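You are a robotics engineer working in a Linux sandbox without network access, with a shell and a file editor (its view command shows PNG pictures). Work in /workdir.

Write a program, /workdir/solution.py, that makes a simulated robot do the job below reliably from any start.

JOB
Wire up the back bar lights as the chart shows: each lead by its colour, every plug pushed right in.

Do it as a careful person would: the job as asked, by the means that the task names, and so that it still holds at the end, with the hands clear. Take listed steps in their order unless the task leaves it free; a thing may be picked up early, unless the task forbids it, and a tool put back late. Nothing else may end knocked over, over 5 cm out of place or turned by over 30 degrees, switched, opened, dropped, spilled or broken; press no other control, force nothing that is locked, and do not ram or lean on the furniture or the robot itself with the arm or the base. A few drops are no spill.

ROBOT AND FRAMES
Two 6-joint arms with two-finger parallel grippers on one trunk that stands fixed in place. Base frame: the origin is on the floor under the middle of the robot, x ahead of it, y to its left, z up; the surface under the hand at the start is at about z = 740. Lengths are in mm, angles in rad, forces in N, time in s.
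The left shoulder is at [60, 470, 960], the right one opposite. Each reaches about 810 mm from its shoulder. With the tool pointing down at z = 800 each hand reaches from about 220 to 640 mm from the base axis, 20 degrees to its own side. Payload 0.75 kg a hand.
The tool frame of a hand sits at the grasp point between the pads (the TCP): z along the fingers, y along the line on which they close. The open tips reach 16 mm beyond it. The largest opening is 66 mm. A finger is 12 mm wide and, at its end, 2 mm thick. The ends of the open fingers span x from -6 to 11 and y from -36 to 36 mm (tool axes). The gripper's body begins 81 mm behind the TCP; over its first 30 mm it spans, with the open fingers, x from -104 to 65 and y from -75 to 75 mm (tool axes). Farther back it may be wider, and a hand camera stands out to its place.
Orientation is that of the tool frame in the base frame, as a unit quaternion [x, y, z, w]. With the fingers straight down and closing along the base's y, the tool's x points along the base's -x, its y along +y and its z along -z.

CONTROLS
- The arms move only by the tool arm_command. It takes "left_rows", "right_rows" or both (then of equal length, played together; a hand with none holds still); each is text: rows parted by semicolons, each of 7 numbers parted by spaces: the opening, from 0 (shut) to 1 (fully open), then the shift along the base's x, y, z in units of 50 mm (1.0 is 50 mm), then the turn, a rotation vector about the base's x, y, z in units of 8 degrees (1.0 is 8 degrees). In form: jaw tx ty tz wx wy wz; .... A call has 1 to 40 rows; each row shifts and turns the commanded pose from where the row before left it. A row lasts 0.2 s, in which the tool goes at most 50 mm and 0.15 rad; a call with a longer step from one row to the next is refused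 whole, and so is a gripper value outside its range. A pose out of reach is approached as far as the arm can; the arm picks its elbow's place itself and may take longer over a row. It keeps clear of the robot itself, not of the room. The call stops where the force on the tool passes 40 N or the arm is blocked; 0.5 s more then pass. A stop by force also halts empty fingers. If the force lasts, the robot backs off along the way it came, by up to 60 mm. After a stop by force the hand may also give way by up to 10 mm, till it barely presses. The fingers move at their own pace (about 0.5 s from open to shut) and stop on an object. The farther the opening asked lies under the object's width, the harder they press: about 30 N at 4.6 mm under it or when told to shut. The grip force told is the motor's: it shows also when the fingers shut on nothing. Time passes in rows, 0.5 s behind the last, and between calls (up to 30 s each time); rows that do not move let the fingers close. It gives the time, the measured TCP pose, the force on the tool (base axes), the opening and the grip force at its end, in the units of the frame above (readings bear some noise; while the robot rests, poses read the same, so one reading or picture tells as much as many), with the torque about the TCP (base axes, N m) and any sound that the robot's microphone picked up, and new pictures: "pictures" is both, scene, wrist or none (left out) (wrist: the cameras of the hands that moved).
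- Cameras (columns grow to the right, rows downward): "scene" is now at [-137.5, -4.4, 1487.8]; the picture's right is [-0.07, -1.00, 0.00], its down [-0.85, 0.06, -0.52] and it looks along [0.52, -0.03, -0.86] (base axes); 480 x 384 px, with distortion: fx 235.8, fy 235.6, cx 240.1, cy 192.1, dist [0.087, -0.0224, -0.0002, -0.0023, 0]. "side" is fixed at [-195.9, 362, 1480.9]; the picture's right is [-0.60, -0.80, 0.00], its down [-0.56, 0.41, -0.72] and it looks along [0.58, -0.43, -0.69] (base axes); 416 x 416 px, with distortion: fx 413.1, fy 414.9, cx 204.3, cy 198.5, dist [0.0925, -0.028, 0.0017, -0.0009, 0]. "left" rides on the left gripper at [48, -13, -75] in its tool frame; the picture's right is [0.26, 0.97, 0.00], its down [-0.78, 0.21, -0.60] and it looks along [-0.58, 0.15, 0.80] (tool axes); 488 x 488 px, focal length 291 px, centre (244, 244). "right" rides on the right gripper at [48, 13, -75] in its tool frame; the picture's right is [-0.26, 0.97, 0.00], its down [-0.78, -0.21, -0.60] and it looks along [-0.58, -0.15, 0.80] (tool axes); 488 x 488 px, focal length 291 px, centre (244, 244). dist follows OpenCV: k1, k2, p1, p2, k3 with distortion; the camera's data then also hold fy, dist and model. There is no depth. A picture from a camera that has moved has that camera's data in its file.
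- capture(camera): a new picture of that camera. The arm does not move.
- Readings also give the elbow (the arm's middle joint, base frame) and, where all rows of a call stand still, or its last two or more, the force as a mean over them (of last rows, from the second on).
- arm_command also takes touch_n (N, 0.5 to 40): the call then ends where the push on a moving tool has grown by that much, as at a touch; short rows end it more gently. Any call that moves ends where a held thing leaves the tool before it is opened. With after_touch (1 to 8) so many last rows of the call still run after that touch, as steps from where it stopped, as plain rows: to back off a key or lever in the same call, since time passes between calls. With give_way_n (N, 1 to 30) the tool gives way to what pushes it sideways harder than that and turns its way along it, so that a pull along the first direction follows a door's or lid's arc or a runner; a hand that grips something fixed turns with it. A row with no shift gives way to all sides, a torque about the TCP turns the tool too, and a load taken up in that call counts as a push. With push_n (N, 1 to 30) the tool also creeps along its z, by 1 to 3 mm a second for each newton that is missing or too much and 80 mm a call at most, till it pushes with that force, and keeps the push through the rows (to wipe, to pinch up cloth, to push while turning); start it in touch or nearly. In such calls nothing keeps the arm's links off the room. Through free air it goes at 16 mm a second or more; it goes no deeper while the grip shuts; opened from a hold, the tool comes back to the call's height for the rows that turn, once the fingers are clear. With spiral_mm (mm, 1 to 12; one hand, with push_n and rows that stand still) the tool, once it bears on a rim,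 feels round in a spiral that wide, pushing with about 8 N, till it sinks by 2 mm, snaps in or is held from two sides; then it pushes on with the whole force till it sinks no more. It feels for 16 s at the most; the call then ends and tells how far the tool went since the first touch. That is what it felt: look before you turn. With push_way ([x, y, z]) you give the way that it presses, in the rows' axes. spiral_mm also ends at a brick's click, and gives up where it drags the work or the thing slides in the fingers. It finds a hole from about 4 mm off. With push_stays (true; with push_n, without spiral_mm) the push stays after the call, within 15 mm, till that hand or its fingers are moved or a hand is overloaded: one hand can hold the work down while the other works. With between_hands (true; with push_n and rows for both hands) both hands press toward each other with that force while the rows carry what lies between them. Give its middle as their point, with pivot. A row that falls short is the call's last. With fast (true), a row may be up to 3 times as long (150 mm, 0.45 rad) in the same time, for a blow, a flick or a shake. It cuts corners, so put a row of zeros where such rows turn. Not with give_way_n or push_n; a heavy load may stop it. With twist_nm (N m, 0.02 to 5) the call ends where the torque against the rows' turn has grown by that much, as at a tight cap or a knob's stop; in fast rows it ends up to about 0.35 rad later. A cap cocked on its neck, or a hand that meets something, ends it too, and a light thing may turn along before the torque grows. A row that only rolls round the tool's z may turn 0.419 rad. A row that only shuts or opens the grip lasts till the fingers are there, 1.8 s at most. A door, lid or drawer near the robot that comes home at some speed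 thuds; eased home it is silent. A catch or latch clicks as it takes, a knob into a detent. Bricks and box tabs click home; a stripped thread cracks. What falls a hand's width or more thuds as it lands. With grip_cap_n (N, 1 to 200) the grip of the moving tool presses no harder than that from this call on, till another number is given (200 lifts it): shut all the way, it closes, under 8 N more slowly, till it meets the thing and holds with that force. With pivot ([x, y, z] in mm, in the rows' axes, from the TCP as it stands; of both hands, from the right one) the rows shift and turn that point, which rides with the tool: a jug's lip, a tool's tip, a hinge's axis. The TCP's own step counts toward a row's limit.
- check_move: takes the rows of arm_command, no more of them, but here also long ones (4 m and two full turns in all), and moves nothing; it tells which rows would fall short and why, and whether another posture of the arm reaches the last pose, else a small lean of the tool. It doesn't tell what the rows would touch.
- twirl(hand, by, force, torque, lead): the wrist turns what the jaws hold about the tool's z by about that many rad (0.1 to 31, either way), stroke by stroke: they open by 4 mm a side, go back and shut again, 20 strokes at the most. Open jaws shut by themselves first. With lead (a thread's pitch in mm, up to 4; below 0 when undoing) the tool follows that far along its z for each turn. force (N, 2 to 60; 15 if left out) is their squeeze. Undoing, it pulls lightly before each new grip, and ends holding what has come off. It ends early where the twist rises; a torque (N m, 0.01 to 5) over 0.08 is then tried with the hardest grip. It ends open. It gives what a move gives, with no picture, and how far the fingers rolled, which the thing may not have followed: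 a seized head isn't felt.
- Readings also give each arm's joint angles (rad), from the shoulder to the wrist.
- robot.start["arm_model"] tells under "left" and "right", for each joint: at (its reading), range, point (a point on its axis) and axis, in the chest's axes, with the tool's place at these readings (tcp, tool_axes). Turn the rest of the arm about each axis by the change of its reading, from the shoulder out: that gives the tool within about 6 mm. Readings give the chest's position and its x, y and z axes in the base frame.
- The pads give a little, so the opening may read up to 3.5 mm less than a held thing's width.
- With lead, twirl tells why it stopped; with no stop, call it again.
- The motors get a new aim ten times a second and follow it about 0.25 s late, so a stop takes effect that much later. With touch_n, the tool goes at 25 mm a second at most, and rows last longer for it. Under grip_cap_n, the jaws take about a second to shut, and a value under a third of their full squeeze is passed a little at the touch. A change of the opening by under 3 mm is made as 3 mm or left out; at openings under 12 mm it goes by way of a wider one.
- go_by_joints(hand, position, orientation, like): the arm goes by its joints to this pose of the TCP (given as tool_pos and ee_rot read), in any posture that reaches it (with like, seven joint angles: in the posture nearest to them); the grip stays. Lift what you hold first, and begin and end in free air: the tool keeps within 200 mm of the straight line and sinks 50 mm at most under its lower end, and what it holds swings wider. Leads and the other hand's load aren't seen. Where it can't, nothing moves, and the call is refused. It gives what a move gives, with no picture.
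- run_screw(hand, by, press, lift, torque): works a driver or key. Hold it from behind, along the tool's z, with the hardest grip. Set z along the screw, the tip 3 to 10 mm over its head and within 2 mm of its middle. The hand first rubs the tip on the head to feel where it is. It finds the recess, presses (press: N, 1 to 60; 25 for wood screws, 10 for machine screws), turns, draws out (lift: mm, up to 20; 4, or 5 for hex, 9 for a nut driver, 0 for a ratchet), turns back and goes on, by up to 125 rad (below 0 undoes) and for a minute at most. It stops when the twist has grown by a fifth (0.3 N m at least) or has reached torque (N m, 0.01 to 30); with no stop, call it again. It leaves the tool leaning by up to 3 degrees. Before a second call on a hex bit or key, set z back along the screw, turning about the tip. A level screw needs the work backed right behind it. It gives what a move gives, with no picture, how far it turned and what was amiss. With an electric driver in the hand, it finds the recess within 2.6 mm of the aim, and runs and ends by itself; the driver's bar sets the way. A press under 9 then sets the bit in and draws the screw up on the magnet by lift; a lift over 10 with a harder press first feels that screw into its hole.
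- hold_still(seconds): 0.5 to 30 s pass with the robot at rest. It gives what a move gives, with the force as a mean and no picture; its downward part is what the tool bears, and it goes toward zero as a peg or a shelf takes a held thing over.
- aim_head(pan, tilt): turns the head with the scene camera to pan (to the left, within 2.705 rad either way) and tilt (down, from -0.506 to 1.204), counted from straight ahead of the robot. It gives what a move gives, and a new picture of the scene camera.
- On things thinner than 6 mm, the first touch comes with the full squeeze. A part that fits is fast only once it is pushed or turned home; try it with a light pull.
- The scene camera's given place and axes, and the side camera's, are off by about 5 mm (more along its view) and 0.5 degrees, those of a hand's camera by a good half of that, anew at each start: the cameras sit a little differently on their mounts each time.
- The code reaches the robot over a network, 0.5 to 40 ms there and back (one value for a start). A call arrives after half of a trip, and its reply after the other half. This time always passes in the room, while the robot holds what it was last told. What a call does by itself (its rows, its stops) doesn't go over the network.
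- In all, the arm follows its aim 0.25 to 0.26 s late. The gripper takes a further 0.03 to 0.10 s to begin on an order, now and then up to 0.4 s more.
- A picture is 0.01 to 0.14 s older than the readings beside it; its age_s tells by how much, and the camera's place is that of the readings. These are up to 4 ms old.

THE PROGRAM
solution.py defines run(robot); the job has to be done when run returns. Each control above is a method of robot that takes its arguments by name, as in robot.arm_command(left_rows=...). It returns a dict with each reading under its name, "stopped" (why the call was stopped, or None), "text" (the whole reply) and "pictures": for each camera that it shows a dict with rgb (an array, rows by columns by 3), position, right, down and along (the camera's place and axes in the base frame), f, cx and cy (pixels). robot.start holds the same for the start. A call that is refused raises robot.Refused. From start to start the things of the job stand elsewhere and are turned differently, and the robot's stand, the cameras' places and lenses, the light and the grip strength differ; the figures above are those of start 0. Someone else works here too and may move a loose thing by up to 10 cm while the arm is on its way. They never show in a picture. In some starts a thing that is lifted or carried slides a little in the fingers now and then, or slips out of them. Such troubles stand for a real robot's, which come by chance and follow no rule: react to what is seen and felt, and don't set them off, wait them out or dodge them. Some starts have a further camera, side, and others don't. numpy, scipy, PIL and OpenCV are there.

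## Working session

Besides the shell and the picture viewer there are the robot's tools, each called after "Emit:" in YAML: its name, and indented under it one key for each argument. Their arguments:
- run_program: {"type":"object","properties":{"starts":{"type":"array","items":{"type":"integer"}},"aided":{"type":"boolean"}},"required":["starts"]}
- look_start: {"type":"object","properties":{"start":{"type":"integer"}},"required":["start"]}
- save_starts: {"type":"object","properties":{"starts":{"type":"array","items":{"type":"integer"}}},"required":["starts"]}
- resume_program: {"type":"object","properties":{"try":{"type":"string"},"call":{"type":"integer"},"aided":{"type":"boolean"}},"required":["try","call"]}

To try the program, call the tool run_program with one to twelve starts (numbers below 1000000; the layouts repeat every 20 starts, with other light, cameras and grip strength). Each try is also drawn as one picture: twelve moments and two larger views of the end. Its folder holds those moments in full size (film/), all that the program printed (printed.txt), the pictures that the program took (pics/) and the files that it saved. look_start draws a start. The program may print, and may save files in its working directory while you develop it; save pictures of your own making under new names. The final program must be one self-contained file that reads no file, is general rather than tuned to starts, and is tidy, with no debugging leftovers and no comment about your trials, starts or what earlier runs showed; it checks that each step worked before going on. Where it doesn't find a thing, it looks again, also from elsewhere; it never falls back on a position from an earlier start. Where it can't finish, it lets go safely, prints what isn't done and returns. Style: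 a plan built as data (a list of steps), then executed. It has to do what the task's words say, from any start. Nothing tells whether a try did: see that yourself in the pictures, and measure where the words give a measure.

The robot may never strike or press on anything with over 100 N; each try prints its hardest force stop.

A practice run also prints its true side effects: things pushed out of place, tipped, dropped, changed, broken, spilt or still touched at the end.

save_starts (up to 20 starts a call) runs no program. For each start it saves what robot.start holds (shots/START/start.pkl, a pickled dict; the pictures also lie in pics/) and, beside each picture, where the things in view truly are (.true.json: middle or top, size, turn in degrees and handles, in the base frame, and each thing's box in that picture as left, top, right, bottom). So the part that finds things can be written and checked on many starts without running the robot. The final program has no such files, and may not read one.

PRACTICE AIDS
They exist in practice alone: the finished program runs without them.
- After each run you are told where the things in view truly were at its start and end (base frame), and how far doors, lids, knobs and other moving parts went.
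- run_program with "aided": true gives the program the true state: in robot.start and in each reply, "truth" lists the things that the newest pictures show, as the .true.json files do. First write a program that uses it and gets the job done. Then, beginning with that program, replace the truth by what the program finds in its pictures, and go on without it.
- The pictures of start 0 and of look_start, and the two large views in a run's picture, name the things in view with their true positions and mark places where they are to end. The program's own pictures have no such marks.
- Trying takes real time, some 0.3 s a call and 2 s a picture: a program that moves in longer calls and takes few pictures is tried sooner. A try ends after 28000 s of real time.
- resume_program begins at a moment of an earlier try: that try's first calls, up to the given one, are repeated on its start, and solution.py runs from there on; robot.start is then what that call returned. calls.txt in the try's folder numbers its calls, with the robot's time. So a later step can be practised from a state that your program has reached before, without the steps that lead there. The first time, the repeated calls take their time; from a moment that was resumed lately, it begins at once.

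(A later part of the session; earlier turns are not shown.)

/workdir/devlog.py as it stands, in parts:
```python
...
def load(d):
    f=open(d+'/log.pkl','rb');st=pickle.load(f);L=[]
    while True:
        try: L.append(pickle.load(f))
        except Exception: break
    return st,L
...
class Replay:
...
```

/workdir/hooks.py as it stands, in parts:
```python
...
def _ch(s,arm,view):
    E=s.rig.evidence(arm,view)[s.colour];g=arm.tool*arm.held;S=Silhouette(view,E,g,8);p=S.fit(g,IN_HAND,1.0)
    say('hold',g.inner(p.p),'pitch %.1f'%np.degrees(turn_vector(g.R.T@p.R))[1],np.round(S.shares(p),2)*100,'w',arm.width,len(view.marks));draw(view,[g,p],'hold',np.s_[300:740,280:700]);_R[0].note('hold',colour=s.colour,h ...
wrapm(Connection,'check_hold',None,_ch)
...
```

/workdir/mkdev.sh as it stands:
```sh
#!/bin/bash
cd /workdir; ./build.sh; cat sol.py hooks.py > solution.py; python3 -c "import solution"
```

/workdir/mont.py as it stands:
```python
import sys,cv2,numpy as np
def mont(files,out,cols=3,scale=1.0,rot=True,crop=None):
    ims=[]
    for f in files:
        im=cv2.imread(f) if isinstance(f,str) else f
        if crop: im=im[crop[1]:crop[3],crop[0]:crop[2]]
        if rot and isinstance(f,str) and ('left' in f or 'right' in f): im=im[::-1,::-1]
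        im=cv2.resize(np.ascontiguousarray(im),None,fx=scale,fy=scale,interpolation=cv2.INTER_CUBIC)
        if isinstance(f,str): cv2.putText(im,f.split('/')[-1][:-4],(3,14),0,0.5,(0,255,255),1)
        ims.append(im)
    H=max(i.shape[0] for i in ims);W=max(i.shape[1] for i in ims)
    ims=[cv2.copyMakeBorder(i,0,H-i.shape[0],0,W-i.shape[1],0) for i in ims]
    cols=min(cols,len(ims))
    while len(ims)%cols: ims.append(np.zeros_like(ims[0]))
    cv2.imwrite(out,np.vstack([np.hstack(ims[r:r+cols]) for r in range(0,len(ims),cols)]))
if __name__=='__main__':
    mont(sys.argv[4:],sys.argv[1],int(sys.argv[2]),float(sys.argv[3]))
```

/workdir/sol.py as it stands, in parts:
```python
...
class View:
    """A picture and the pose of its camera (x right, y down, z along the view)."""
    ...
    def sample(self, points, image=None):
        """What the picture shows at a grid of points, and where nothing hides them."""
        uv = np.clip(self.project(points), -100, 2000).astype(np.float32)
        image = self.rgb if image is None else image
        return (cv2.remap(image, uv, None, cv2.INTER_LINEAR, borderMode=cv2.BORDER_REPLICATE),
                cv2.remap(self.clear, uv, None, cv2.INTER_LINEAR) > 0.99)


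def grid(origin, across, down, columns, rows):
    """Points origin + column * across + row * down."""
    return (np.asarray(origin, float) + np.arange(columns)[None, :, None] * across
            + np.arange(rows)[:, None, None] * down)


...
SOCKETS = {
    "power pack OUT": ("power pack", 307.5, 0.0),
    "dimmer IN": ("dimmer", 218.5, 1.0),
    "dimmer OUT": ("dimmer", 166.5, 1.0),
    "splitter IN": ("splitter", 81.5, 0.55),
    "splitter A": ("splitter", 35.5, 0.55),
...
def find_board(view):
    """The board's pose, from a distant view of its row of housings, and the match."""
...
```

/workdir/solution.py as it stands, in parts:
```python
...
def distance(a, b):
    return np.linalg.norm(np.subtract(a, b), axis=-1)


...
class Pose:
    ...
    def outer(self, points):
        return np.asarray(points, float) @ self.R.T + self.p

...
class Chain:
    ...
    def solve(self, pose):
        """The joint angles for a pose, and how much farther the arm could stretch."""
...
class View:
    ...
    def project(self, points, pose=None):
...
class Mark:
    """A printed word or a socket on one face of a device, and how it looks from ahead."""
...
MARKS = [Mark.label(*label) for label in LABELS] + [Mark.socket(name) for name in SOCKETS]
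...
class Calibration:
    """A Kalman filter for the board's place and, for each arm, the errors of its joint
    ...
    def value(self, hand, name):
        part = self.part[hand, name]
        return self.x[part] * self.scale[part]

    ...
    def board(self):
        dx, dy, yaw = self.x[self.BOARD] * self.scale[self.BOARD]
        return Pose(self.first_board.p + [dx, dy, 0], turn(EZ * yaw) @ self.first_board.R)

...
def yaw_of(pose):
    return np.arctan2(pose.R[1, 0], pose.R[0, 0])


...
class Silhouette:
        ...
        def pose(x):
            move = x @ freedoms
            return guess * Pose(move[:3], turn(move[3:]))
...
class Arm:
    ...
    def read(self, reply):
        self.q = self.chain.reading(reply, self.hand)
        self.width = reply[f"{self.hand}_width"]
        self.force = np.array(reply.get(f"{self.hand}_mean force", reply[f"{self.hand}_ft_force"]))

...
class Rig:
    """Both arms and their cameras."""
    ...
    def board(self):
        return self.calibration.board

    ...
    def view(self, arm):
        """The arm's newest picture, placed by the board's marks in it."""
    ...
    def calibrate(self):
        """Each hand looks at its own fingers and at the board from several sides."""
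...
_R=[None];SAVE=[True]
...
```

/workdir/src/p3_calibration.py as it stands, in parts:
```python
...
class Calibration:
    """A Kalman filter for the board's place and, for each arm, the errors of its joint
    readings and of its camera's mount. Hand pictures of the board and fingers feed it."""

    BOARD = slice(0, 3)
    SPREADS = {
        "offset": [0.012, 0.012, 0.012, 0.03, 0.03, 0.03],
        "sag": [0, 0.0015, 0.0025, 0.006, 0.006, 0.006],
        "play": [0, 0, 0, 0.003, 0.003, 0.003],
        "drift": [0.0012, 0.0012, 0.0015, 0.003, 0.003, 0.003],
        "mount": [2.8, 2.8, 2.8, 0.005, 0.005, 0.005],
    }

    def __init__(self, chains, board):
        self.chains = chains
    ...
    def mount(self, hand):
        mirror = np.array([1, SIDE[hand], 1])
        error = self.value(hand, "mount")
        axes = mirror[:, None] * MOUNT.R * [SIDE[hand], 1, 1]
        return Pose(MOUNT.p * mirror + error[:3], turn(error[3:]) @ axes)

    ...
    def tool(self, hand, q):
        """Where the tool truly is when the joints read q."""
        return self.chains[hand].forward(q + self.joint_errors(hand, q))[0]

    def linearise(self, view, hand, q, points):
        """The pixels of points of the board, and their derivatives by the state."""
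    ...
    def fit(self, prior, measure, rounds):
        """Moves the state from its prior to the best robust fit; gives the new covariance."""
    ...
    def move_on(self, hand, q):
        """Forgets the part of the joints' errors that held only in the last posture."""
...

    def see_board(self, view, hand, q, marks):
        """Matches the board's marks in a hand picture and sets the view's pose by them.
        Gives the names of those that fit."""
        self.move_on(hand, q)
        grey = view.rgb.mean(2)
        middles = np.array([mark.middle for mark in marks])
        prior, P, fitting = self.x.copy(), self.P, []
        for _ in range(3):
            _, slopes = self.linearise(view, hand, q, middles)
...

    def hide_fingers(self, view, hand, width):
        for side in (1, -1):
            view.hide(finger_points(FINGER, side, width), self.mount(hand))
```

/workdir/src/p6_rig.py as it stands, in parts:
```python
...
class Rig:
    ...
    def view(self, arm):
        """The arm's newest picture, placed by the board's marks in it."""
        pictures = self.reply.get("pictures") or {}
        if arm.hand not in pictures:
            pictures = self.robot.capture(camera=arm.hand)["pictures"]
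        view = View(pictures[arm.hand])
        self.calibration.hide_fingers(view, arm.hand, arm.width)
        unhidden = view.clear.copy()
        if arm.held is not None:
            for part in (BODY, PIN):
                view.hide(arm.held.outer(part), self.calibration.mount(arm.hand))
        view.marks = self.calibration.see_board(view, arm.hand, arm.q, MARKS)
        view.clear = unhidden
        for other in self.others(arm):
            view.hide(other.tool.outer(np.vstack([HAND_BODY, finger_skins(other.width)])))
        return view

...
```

View /workdir/v/a.jpg

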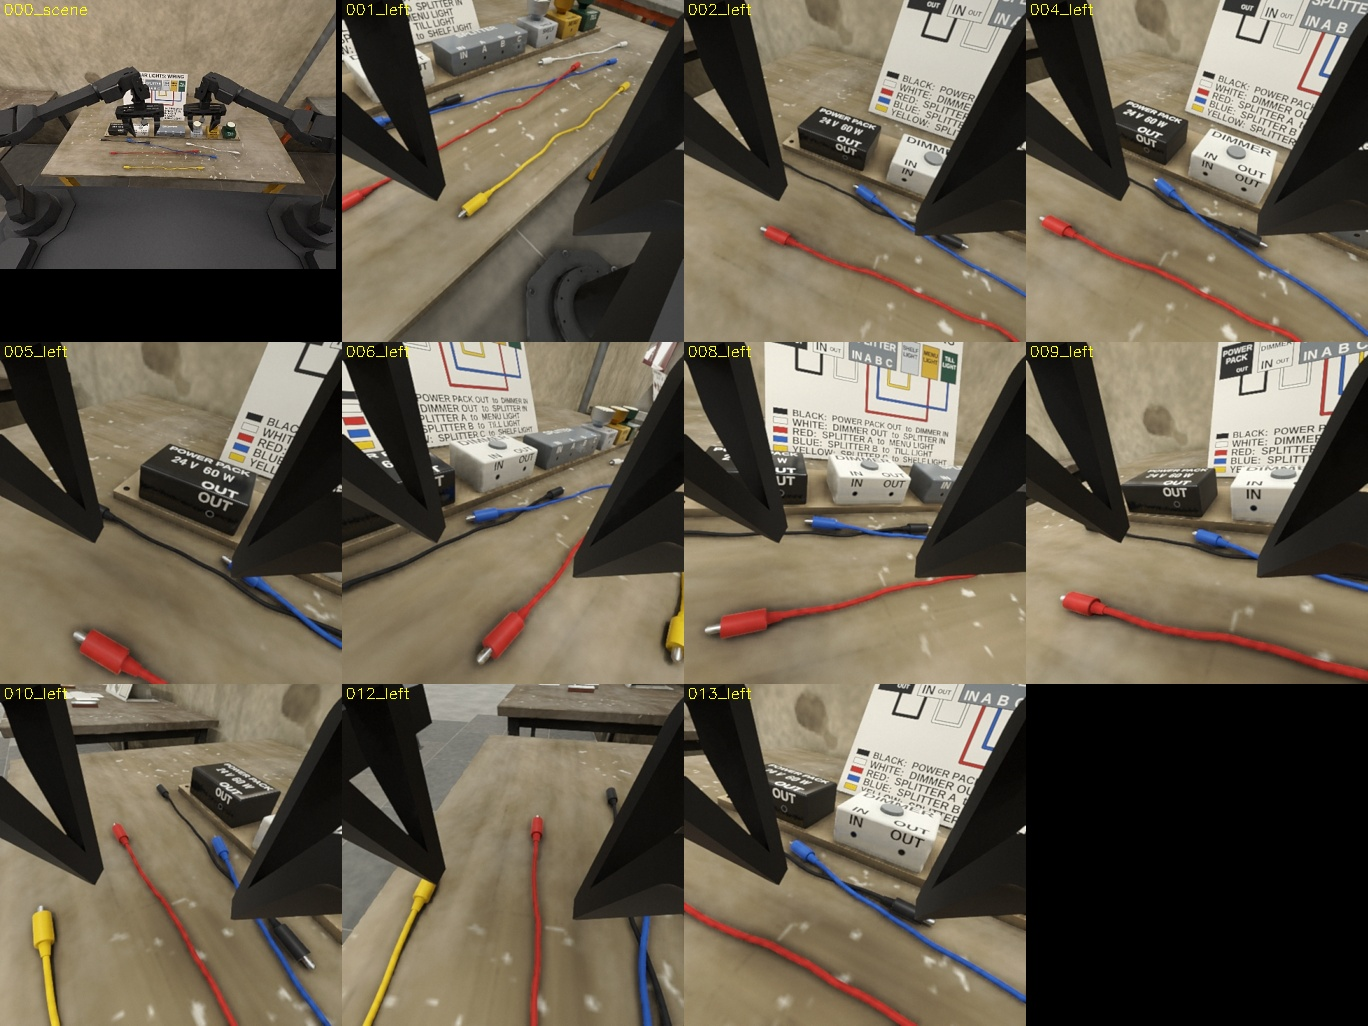

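```bash
cd /workdir && cat > t_c9.py <<'E'
import sys,os; sys.path.insert(0,'/workdir')
import solution as S, numpy as np, json
from devlog import *
os.chdir('/workdir/v/off')
R=Replay('/workdir/runs/'+sys.argv[1]);S._R[0]=R;S.SAVE[0]=False
_f=S.Mark.find
found=[]
def find(s,view,grey,board,reach):
    r=_f(s,view,grey,board,reach)
    if r is not None: found.append((s.name[:3]+s.name[-9:],round(reach),np.round(r[1]-view.project(board.outer(r[0])))))
    return r
S.Mark.find=find
_sb=S.Calibration.see_board
def sb(s,view,hand,q,marks):
    found.clear();r=_sb(s,view,hand,q,marks);print(hand,len(r),s.board.p,[ (a,b,list(map(int,c))) for a,b,c in found[:6]]);return r
S.Calibration.see_board=sb
_sf=S.Calibration.see_fingers
def sf(s,v,h,w):
    r=_sf(s,v,h,w);print('fingers',h,r,s.value(h,'mount')[:3],np.degrees(s.value(h,'mount')[3:]));return r
S.Calibration.see_fingers=sf
rig=S.Rig(R);print(rig.board.p,np.degrees(S.yaw_of(rig.board)))
try: rig.calibrate()
except Exception as e: print(e)
E
python3 t_c9.py 010_start9 | cut -c1-260; python3 -c "
import json
for t in json.load(open('shots/9/pics/000_scene.true.json')) if 0 else []: print(t)
"; ls shots/9 shots/9/pics
```

```text
[534.4   2.  740. ] 0.0
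fingers left True [-2.5 -2.4  1.4] [ 0.  -0.   0.1]
fingers right True [-1.4  0.8 -3.8] [-0.2 -0.   0.2]
left 0 [534.4   2.  740. ] []
right 6 [537.8   3.2 740. ] [('menont: MENU', 36, [12, 14]), ('tilont: TILL', 36, [12, 12]), ('menlid: MENU', 36, [9, 2]), ('tillid: TILL', 36, [12, 12]), ('menont: MENU', 10, [2, 4]), ('tilont: TILL', 3, [0, 0])]
left 0 [537.8   3.2 740. ] []
right 6 [535.9   4.8 740. ] [('shent: SHELF', 8, [2, -1]), ('menont: MENU', 8, [2, -1]), ('sheid: SHELF', 8, [2, -1]), ('menlid: MENU', 8, [2, -1]), ('shent: SHELF', 2, [0, 0]), ('menont: MENU', 2, [0, 0])]
left 0 [535.9   4.8 740. ] []
right 3 [536.    5.4 740. ] [('tilont: TILL', 9, [0, -1]), ('tillid: TILL', 9, [0, -1]), ('tilont: TILL', 2, [0, 0]), ('tillid: TILL', 2, [0, 0]), ('tilill light', 2, [0, 0])]
left 0 [536.    5.4 740. ] []
right 5 [534.6   4.8 740. ] [('shent: SHELF', 10, [-3, -2]), ('menont: MENU', 9, [-3, -2]), ('shent: SHELF', 3, [0, 0]), ('menont: MENU', 2, [0, 0]), ('sheelf light', 3, [0, 0]), ('menenu light', 3, [0, 0])]
left 0 [534.6   4.8 740. ] []
right 8 [535.6   5.1 740. ] [('spl front: B', 9, [-1, -1]), ('spl front: C', 8, [-1, -1]), ('shent: SHELF', 7, [-1, -1]), ('menont: MENU', 7, [-1, 0]), ('menlid: MENU', 7, [-1, 0]), ('spl front: B', 3, [0, 0])]
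left 0 [535.6   5.1 740. ] []
right 4 [535.2   5.1 740. ] [('menont: MENU', 9, [2, -1]), ('menlid: MENU', 9, [2, 0]), ('menont: MENU', 2, [0, 0]), ('menlid: MENU', 2, [0, 0]), ('tillid: TILL', 3, [0, 0]), ('menenu light', 2, [0, 0])]
left 0 [535.2   5.1 740. ] []
right 5 [535.    5.1 740. ] [('menont: MENU', 6, [0, 0]), ('tilont: TILL', 7, [0, 0]), ('menlid: MENU', 6, [0, 0]), ('tillid: TILL', 7, [0, 0]), ('menont: MENU', 2, [0, 0]), ('tilont: TILL', 2, [0, 0])]
left 0 [535.    5.1 740. ] []
right 3 [535.    5.2 740. ] [('tilont: TILL', 7, [0, 0]), ('tillid: TILL', 7, [0, 0]), ('tilont: TILL', 3, [0, 0]), ('tillid: TILL', 3, [0, 0]), ('tilill light', 3, [0, 0]), ('tilont: TILL', 2, [0, 0])]
left 0 [535.    5.2 740. ] []
right 4 [534.9   5.1 740. ] [('shent: SHELF', 6, [0, -1]), ('menont: MENU', 6, [0, 0]), ('sheid: SHELF', 6, [0, 0]), ('menlid: MENU', 6, [0, 0])]
 10 TROUBLE in calibrate : the left camera doesn't make out the board
the left camera doesn't make out the board
shots/9:
pics
start.pkl

shots/9/pics:
000_left.json
000_left.png
000_left.true.json
000_right.json
000_right.png
000_right.true.json
000_scene.json
000_scene.png
000_scene.true.json
000_side.json
000_side.png
000_side.true.json
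```

```bash
cd /workdir && cat > t_c9b.py <<'E'
import sys,os; sys.path.insert(0,'/workdir')
import solution as S, numpy as np, json,cv2
from devlog import *
from mont import mont
os.chdir('/workdir/v/off')
R=Replay('/workdir/runs/'+sys.argv[1]);S._R[0]=R;S.SAVE[0]=False
ims=[]
_sb=S.Calibration.see_board
def sb(s,view,hand,q,marks):
    r=_sb(s,view,hand,q,marks)
    if hand=='left':
        im=np.uint8(view.rgb[:,:,::-1]).copy()
        for m in marks:
            h,w=np.array(m.pattern.shape)*m.CELL/2
            c=[m.middle+a*w*m.across+b*h*m.down for a,b in((1,1),(1,-1),(-1,-1),(-1,1))]
            cv2.polylines(im,[np.int32(view.project(s.board.outer(c)))],True,(0,255,0))
        ims.append(im[::-1,::-1])
    return r
S.Calibration.see_board=sb
rig=S.Rig(R)
try: rig.calibrate()
except Exception as e: print(e)
mont([ims[i] for i in (0,2,3,5,6,7)],'/workdir/v/a.jpg',3,0.9)
E
python3 t_c9b.py 010_start9
```

```text
 10 TROUBLE in calibrate : the left camera doesn't make out the board
the left camera doesn't make out the board
```

View /workdir/v/a.jpg

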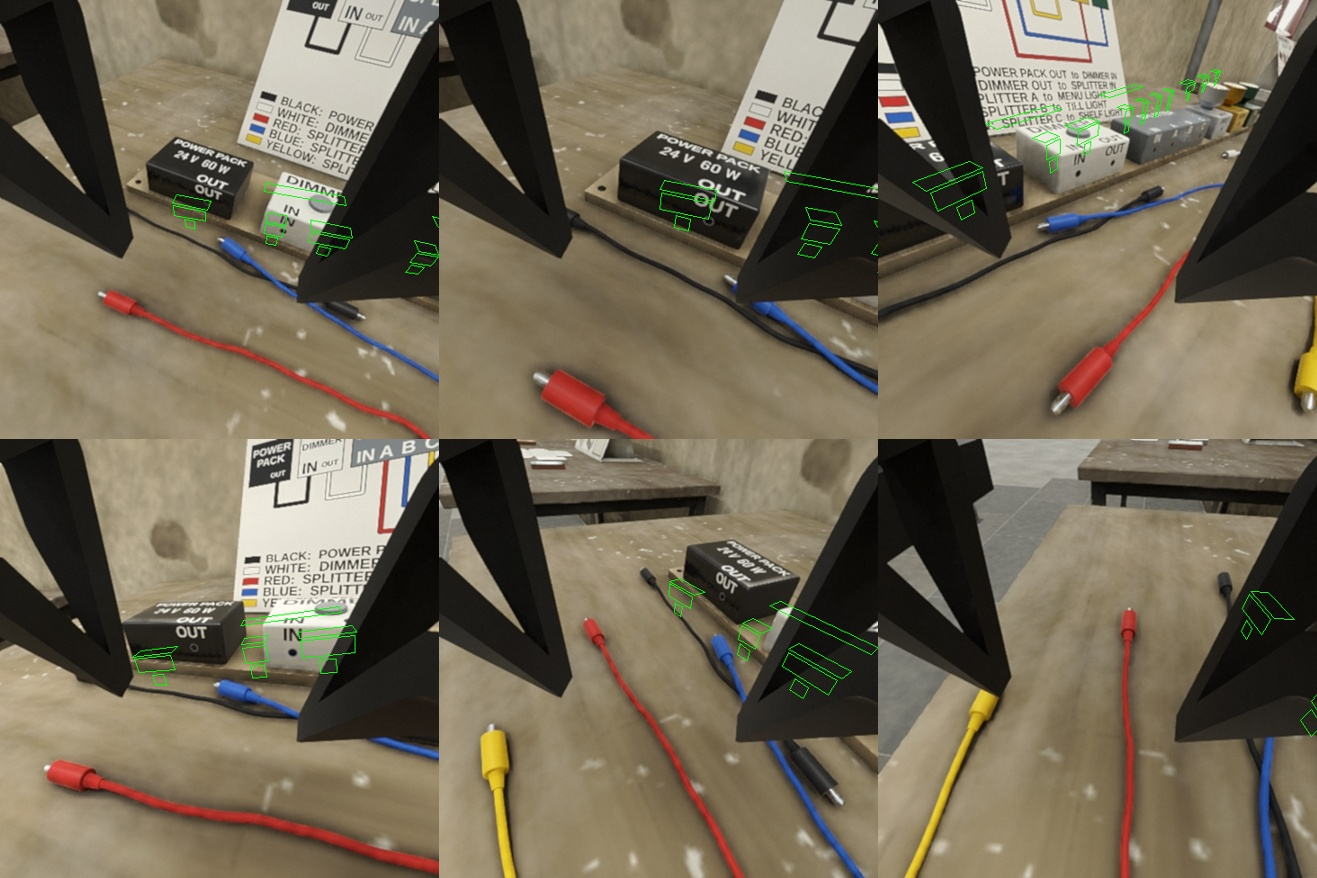

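```bash
cd /workdir && python3 - <<'E'
import re
s=open('src/p3_calibration.py').read()
a=s.index('    def see_board(self, view, hand, q, marks):');b=s.index('    def hide_fingers')
s=s[:a]+'''    def match(self, view, hand, q, prior):
        """Fits the state, from where it stands, to the board's marks in a hand picture.
        Gives the names of those that fit and the new covariance."""
        grey = view.rgb.mean(2)
        middles = np.array([mark.middle for mark in MARKS])
        P, fitting = self.P, []
        for _ in range(3):
            _, slopes = self.linearise(view, hand, q, middles)
            ranges = distance(self.board.outer(middles), view.pose.p)
            doubts = np.sqrt(np.einsum("nij,jk,nik->n", slopes, P, slopes)) * ranges / view.focal[0]
            found = [(mark, mark.find(view, grey, self.board, min(2.5 * doubt + 1.5, 30)))
                     for mark, doubt in zip(MARKS, doubts)]
            found = [(mark, *match) for mark, match in found if match is not None]
            if not found:
                return [], self.P
            seen, points, pixels, noise = map(np.array, zip(*found))

            def measure():
                expected, slopes = self.linearise(view, hand, q, points)
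                return (pixels - expected) / noise[:, None], slopes / noise[:, None, None]

            P = self.fit(prior, measure, [300, 60, 20, 8, 4, 4])
            fitting = [mark.name for mark, miss in zip(seen, measure()[0]) if np.hypot(*miss) < 3]
            if doubts[np.argmin(ranges)] < 2.0 and len(fitting) == len(found):
                break
        return fitting, P

    def see_board(self, view, hand, q):
        """Sets a hand picture's pose by the board's marks in it, and tells how many fit.
        Till an arm has seen the board, several errors of its wrist are tried."""
        self.move_on(hand, q)
        prior, known = self.x.copy(), self.sightings[hand] > 0
        errors = sorted(product((0, -1.6, 1.6), repeat=3), key=np.linalg.norm)
        for error in errors[:1 if known else None]:
            self.x = prior.copy()
            self.x[self.part[hand, "offset"]][3:] += error
            fitting, P = self.match(view, hand, q, prior)
            change = self.x - prior
            surprise = change @ np.linalg.solve(self.P + 1e-9 * np.eye(len(prior)), change)
            if len(fitting) > (0 if known else 3) and surprise < 12 * len(fitting):
                self.P = P
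                self.sightings[hand] += 1
                break
        else:
            self.x, fitting = prior, []
        view.pose = self.tool(hand, q) * self.mount(hand)
        return len(fitting)

'''+s[b:]
s=s.replace('"offset": [0.012, 0.012, 0.012, 0.03, 0.03, 0.03]','"offset": [0.012, 0.012, 0.012, 0.04, 0.04, 0.04]')
open('src/p3_calibration.py','w').write(s)
s=open('src/p6_rig.py').read()
s=s.replace('see_board(view, arm.hand, arm.q, MARKS)','see_board(view, arm.hand, arm.q)')
open('src/p6_rig.py','w').write(s)
s=open('hooks.py').read()
s=s.replace('len(view.marks)','view.marks')
open('hooks.py','w').write(s)
E
./mkdev.sh; cat > t_c9.py <<'E'
import sys,os,time; sys.path.insert(0,'/workdir')
import solution as S, numpy as np, json
from devlog import *
os.chdir('/workdir/v/off');S.SAVE[0]=False
_sb=S.Calibration.see_board
N={}
def sb(s,view,hand,q):
    t=time.time();r=_sb(s,view,hand,q);N.setdefault(hand,[]).append('%d(%.1fs)'%(r,time.time()-t) if time.time()-t>1 else str(r));return r
S.Calibration.see_board=sb
for d in sys.argv[1:]:
    R=Replay('/workdir/runs/'+d);S._R[0]=R;N.clear()
    rig=S.Rig(R)
    try: rig.calibrate()
    except (Exception,End) as e: print(repr(e))
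    for h in S.HANDS: print(d,h,' '.join(N[h]),np.degrees(rig.calibration.value(h,'offset')),rig.calibration.value(h,'sag')*1000)
E
python3 t_c9.py 010_start{9,1,3,13,15,19}
```

```text
 10 board [540.1  -2.7 740. ] {'left': 8, 'right': 9}
010_start9 left 7(2.0s) 10 3 6 10 6 3 0 7 [-1.5 -0.6  0.5  5.8 -0.5  4.1] [ 0.  -0.3  1.1  0.8  0.3  0. ]
010_start9 right 6 6 3 5 8 4 5 3 4 [-1.  -0.4  0.2  1.4  2.4 -1.3] [ 0.   0.   0.9 -0.6 -0.5 -0.1]
 10 board [441.    4.3 740. ] {'left': 8, 'right': 9}
010_start1 left 7 8 3 7 11 8 6 0 7 [ 0.3  0.1 -0.1 -0.8  1.6  1. ] [ 0.  -0.1 -0.4 -0.6 -0.4  0. ]
010_start1 right 6 6 5 6 10 3 5 3 4 [-0.1 -0.2 -0.   0.9  0.5 -1.1] [ 0.   0.2  0.5 -1.3 -0.5  0.1]
 10 board [493.    4.3 740. ] {'left': 8, 'right': 9}
010_start3 left 9 7 3 7 11 8 6 0 5 [-0.6 -0.3  0.3  1.7  0.5 -0.9] [ 0.  -0.   0.3 -0.   0.1  0.1]
010_start3 right 6 6 4 6 7 3 4 1 4 [-0.2 -0.2  0.1  1.  -0.6 -2.6] [ 0.   0.   0.9  1.  -0.7  0. ]
 10 board [446.1   3.5 740. ] {'left': 8, 'right': 9}
010_start13 left 8 8 3 7 11 8 6 0 7 [-0.4 -0.4  0.1  1.4 -0.7  1. ] [ 0.   0.1  0.2 -0.2 -0.3  0. ]
010_start13 right 6 6 5 5 10 4 5 3 5 [-0.8 -0.4  0.2  2.7 -0.9 -2.6] [ 0.   0.2  0.4 -0.5 -0.4  0. ]
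 10 board [493.6 103.6 740. ] {'left': 9, 'right': 6}
010_start15 left 8 11 8 8 13 9 9 2 7 [-0.7 -0.1  0.   1.1  0.6 -2.5] [ 0.   0.1  0.5 -0.1 -0.7 -0.1]
010_start15 right 0(3.1s) 6 0 5 8 3 3 0 6 [-0.6 -0.3  0.1  2.1 -0.4 -1.4] [ 0.   0.1  0.6 -1.1  0.4  0. ]
 10 board [439.9   6.  740. ] {'left': 8, 'right': 8}
010_start19 left 7 7 3 7 11 8 6 0 7 [-0.  -0.   0.3 -1.3  2.   1.1] [ 0.  -0.3  0.5 -0.9 -1.5  0.1]
010_start19 right 6 6 3 6 7 3 4 0 4 [ 0.9 -0.2 -0.  -0.9 -0.   2. ] [ 0.   0.1  0.2 -0.3 -0.2  0. ]
```

```bash
cd /workdir && sed -n '/===== red/,/===== yellow/p' runs/010_start3/out.txt | grep -v 'shut at' | cut -c1-210 | head -90; ls runs/010_start3/*.jpg | xargs -n1 basename | tr '\n' ' '
```

```text
162 ===== red splitter A {('l', 20): (0.0, 0), ('l', 25): (0.2, 0), ('l', 30): (0.5, 0)}
166 survey 1s ['(365,-213,-87°)0.94', '(436,251,82°)0.92']
166 choose 0s left behind -1 pitch 10 roll -10 FIT clutter 0.00 cost 2.1 plug (436,251,82°)
169 close_in 1s left behind -1 pitch 10 roll -10 FIT clutter 0.00 cost 2.1 plug (437,251,81°) [0.84]
172 take True w 11.8 N 28.7 held [ 3.7  0.  12.2]
173 hold [ 8.7  0.  -0.6] pitch 6.1 [  6. -81. -27.] w 11.5 4
179 push from [-4.8 -0.5 -0.6] [0.1 0.1 0.1] roll -8
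189 STOP stopped in row 2 (left hand): the force on the tool passed its limit at 40 N (the readings are from after the stop); the commanded pose is now the mea
190     -3.8/19 -3.5/18 -1.8/17 1.4/14 4.4/17 9.3/16 11.1/21 13.1/25 14.3/25 14.2/-7 -29.6/-10
190 TROUBLE in push : the red plug didn't snap into the splitter A socket
190 rest at 0s (308,212,100°)
198 survey 1s ['(373,-95,-95°)0.96', '(294,184,-147°)0.77']
198 choose 0s left behind 3 pitch 20 roll 0 FIT clutter 0.00 cost 0.0 plug (294,184,-147°)
201 close_in 0s left behind 3 pitch 20 roll 0 FIT clutter 0.00 cost 0.0 plug (296,184,-147°) [0.68]
204 take True w 11.8 N 28.7 held [ 0.7  0.  12.3]
205 hold [-0.5 -0.  -0.1] pitch -1.2 [ 76.  27. -35.] w 11.8 2
208 push from [-3.6  0.3  0.9] [-0.1  0.2  0.1] roll 0
222     -2.6/8 -1.4/8 -0.2/8 1.8/6 3.2/12 4.4/15 5.7/18 6.6/22 8.9/23 10.4/22* 10.6/31 10.3/0
222 ===== red menu light {('r', 15): (0.2, 0), ('r', 20): (0.4, -8), ('r', 10): (0.5, 0)}
226 survey 1s ['(387,-91,-86°)0.96']
226 choose 0s right behind 3 pitch 0 roll 0 relay clutter 0.32 cost 12.8 plug (387,-91,-86°)
229 close_in 0s right behind 3 pitch 0 roll 0 relay clutter 0.17 cost 10.9 plug (386,-90,-90°) [0.97]
232 take True w 11.8 N 28.5 held [1.1 0.  9.9]
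232 rest at 0s (368,-244,-100°)
233 STOP stopped in row 9 (right hand): the held thing left the tool; the commanded pose is now the measured one
233 TROUBLE in attempt : a move was cut short: stopped in row 9 (right hand): the held thing left the tool; the commanded pose is now the measured one
238 survey 1s ['(423,4,-51°)0.97']
238 choose 0s right behind 3 pitch 0 roll 10 relay clutter 0.00 cost 6.4 plug (423,4,-51°)
241 close_in 1s right behind 3 pitch 0 roll 10 relay clutter 0.00 cost 6.4 plug (423,4,-51°) [0.97]
244 take True w 11.8 N 29.7 held [ 0.3  0.  11.2]
244 rest at 0s (344,-28,-160°)
253 survey 1s ['(358,-30,-59°)0.62']
253 choose 0s right behind 3 pitch 15 roll 0 FIT clutter 0.00 cost 0.2 plug (358,-30,-59°)
263 close_in 1s right behind 3 pitch 15 roll 0 FIT clutter 0.00 cost 0.2 plug (345,-17,137°) [0.89]
266 TROUBLE in take : the fingers missed the red lead
271 survey 1s ['(355,-28,-55°)0.72']
271 choose 0s right behind 3 pitch 15 roll 0 FIT clutter 0.00 cost 0.2 plug (355,-28,-55°)
279 close_in 1s right behind 3 pitch 30 roll 0 FIT clutter 0.00 cost 0.9 plug (346,-17,138°) [0.88]
282 take False w 11.5 N 29.2 held [ 1.7  0.  14.2]
282 rest at 0s (284,-40,-160°)
290 survey 1s ['(287,-16,161°)0.94']
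290 choose 0s right behind 3 pitch 15 roll 0 FIT clutter 0.00 cost 0.2 plug (287,-16,161°)
293 close_in 0s right behind 3 pitch 15 roll 0 FIT clutter 0.00 cost 0.2 plug (285,-14,158°) [0.87]
296 take True w 11.8 N 29.2 held [ 2.1  0.  12.2]
297 STOP stopped in row 23 (right hand): the force on the tool passed its limit at 40 N (the readings are from after the stop); the commanded pose is now the m
297 TROUBLE in line_up : a move was cut short: stopped in row 23 (right hand): the force on the tool passed its limit at 40 N (the readings are from after the stop); the commanded pose is now the measured one
297 rest at 0s (284,-76,-160°)
305 survey 1s ['(286,-66,139°)0.79']
305 choose 0s right behind 3 pitch 15 roll 0 FIT clutter 0.00 cost 0.2 plug (286,-66,139°)
308 close_in 0s right behind 3 pitch 15 roll 0 FIT clutter 0.00 cost 0.2 plug (285,-65,139°) [0.67]
311 take True w 11.8 N 29.0 held [ 0.5  0.  12.6]
312 STOP stopped in row 18 (right hand): the force on the tool passed its limit at 40 N (the readings are from after the stop); the commanded pose is now the m
312 TROUBLE in line_up : a move was cut short: stopped in row 18 (right hand): the force on the tool passed its limit at 40 N (the readings are from after the stop); the commanded pose is now the measured one
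312 rest at 0s (344,-40,-160°)
320 survey 1s ['(345,-49,-19°)0.66']
320 choose 0s right behind 3 pitch 15 roll 0 FIT clutter 0.00 cost 0.2 plug (345,-49,-19°)
323 close_in 1s right behind 3 pitch 15 roll 0 FIT clutter 0.00 cost 0.2 plug (335,-44,148°) [0.68]
326 take True w 11.8 N 28.5 held [ 0.8  0.  12.1]
327 STOP stopped in row 21 (right hand): the force on the tool passed its limit at 40 N (the readings are from after the stop); the commanded pose is now the m
327 TROUBLE in line_up : a move was cut short: stopped in row 21 (right hand): the force on the tool passed its limit at 40 N (the readings are from after the stop); the commanded pose is now the measured one
327 rest at 0s (272,-28,-160°)
335 survey 1s ['(252,-40,114°)0.75']
335 choose 0s right behind 3 pitch 15 roll 0 FIT clutter 0.00 cost 0.2 plug (252,-40,114°)
338 close_in 0s right behind 3 pitch 15 roll 0 FIT clutter 0.00 cost 0.2 plug (252,-39,114°) [0.7]
341 take True w 11.5 N 29.2 held [ 1.1  0.  12.7]
342 STOP stopped in row 15 (right hand): the force on the tool passed its limit at 40 N (the readings are from after the stop); the commanded pose is now the m
342 TROUBLE in line_up : a move was cut short: stopped in row 15 (right hand): the force on the tool passed its limit at 40 N (the readings are from after the stop); the commanded pose is now the measured one
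342 rest at 0s (320,-40,-160°)
350 survey 1s ['(293,-60,111°)0.73']
350 choose 0s right behind 3 pitch 15 roll 0 FIT clutter 0.00 cost 0.2 plug (293,-60,111°)
353 TROUBLE in close_in : the red lead can't be gripped
353 TROUBLE in carry_out : the red lead isn't in the menu light socket
the red lead isn't in the menu light socket
353 ===== blue splitter B {('r', 20): (np.float64(0.6), 8), ('r', 25): (0.7, 8), ('l', 20): (0.8, -16)}
357 survey 1s ['(383,308,101°)0.89', '(405,-200,-105°)0.87']
357 choose 0s right behind 3 pitch 20 roll 0 FIT clutter 0.00 cost 0.6 plug (405,-200,-105°)
360 close_in 1s right behind 3 pitch 20 roll 0 FIT clutter 0.00 cost 0.6 plug (405,-198,-105°) [0.88]
363 take True w 11.5 N 29.1 held [ 0.9  0.  12.5]
364 hold [ 0.3 -0.  -0.4] pitch -0.9 [ 72.  80. -44.] w 11.5 3
366 push from [-4.6 -0.  -0.4] [0.2 0.2 0.1] roll 8
381     -3.5/10 -1.3/9 -1.3/5 0.2/7 1.9/11 2.6/12 3.9/15 5.2/21 6.0/22 7.9/15 10.0/24* 10.1/26 9.9/10
381 ===== blue till light {('r', 15): (np.float64(0.7), -8), ('r', 20): (0.8, -16), ('r', 10): (np.float64(0.9), 0)}
385 survey 1s ['(377,339,131°)0.89']
385 choose 0s left behind 3 pitch 0 roll 0 relay clutter 0.09 cost 9.6 plug (377,339,131°)
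388 close_in 1s left behind 3 pitch 0 roll 0 relay clutter 0.07 cost 9.1 plug (378,338,131°) [0.93]
391 take True w 11.5 N 29.3 held [0.3 0.  9.9]
391 rest at 1s (260,128,100°)
399 survey 1s ['(234,133,-175°)0.90']
399 choose 0s left behind 7 pitch 0 roll 10 relay clutter 0.02 cost 9.0 plug (234,133,-175°)
402 close_in 1s left behind 10 pitch 0 roll 10 relay clutter 0.00 cost 7.8 plug (235,133,-175°) [0.87]
014_survey.jpg 017_hover.jpg 021_hold.jpg 040_survey.jpg 046_survey.jpg 052_survey.jpg 055_hover.jpg 058_rest.jpg 066_survey.jpg 072_survey.jpg 075_hover.jpg 079_hold.jpg 099_survey.jpg 102_hover.jpg 105_rest.jpg 113_survey.jpg 116_hover.jpg 120_hold.jpg 140_survey.jpg 143_hover.jpg 147_hold.jpg 166_survey.jpg 169_hover.jpg 173_hold.jpg 190_rest.jpg 198_survey.jpg 201_hover.jpg 205_hold.jpg 226_survey.jpg 229_hover.jpg 232_rest.jpg 238_survey.jpg 241_hover.jpg 244_rest.jpg 253_survey.jpg 263_hover.jpg 271_survey.jpg 279_hover.jpg 282_rest.jpg 290_survey.jpg 293_hover.jpg 297_rest.jpg 305_survey.jpg 308_hover.jpg 312_rest.jpg 320_survey.jpg 323_hover.jpg 327_rest.jpg 335_survey.jpg 338_hover.jpg 342_rest.jpg 350_survey.jpg 357_survey.jpg 360_hover.jpg 364_hold.jpg 385_survey.jpg 388_hover.jpg 391_rest.jpg 399_survey.jpg 402_hover.jpg 405_rest.jpg 413_survey.jpg 417_hover.jpg 420_rest.jpg 429_survey.jpg 432_hover.jpg 435_rest.jpg 443_survey.jpg 446_hover.jpg 449_rest.jpg 457_survey.jpg 460_hover.jpg 463_rest.jpg 471_survey.jpg 474_hover.jpg 478_hold.jpg 498_rest.jpg 506_survey.jpg 509_hover.jpg 512_rest.jpg 520_survey.jpg 524_hover.jpg 528_hold.jpg 551_rest.jpg 559_survey.jpg 562_hover.jpg 566_hold.jpg 588_survey.jpg 591_hover.jpg 595_hold.jpg 
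```

```bash
cd /workdir && D=runs/010_start3; python3 - <<'E'
import cv2,numpy as np
from mont import mont
D='runs/010_start3/'
fs=['014_survey','166_survey','198_survey','226_survey','253_survey','290_survey','350_survey','588_survey']
ims=[]
for f in fs:
    im=cv2.imread(D+f+'.jpg')[:,120:1000].copy();cv2.putText(im,f,(5,20),0,.7,(0,255,255),2);ims.append(im)
mont(ims,'v/a.jpg',2,0.9)
E
```

```text
(no output)
```

View /workdir/v/a.jpg

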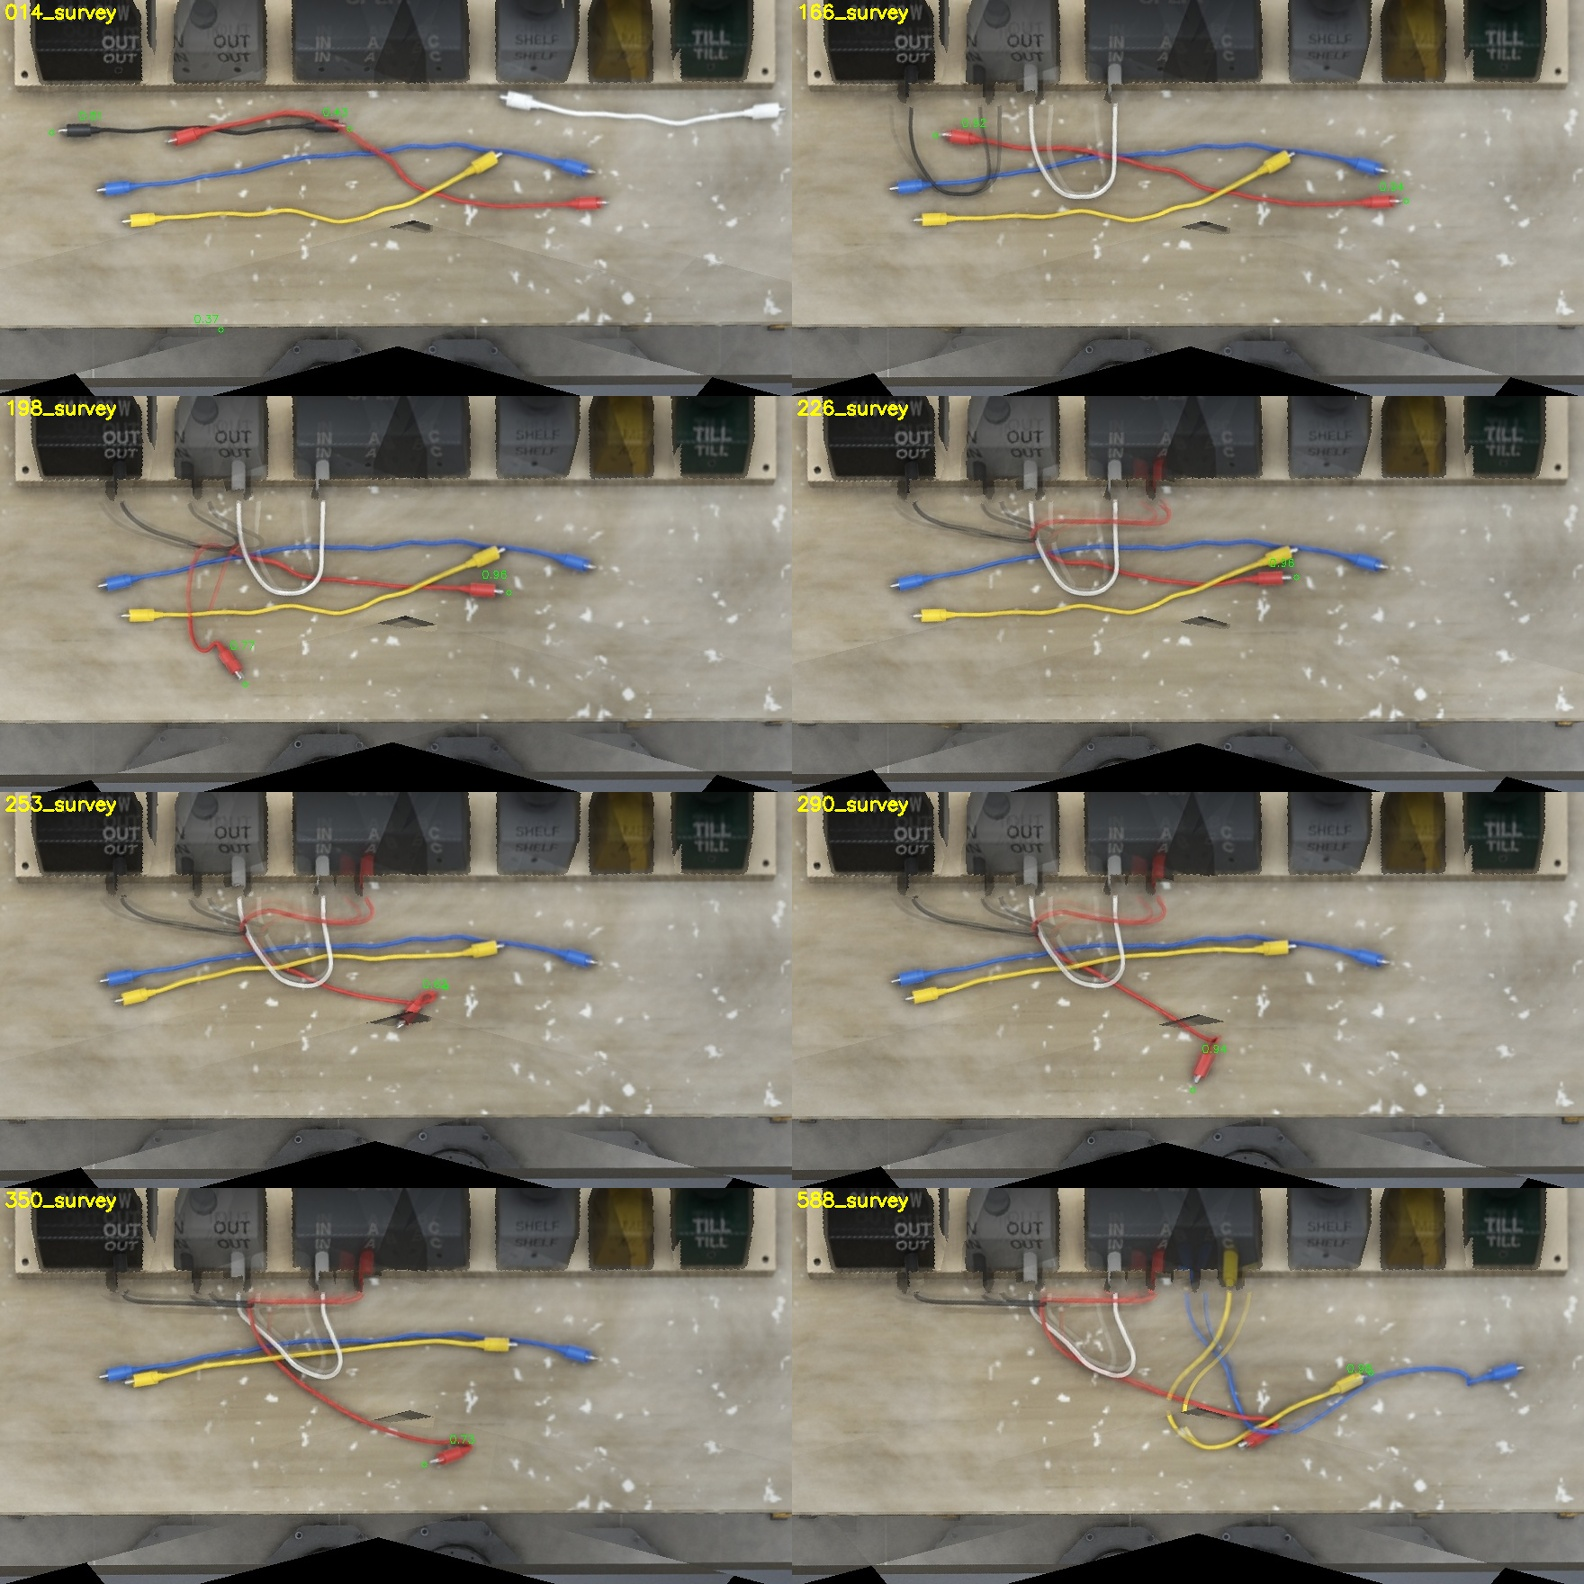

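```bash
cd /workdir && cat > t_lay.py <<'E'
import pickle,json,numpy as np,cv2,sol as S
from mont import mont
ims=[]
for k in range(20):
    st=pickle.load(open(f'shots/{k}/start.pkl','rb'));v=S.View(st['pictures']['scene']);b,_=S.find_board(v)
    pts=S.grid([b.p[0]+40,b.p[1]+520,743],-S.EY*2,-S.EX*2,520,170)
    im,_=v.sample(pts);im=np.uint8(np.clip(im[:,:,::-1]*1.15,0,255)).copy()
    cv2.putText(im,'%d x%d y%d'%(k,b.p[0],b.p[1]),(2,14),0,.5,(0,255,255),1)
    for n,(d,y,_) in S.SOCKETS.items(): cv2.circle(im,(int((520-y)/2),20),2,(0,255,0),-1)
    ims.append(im)
mont(ims,'v/a.jpg',3,1.0)
E
python3 t_lay.py
```

```text
(no output)
```

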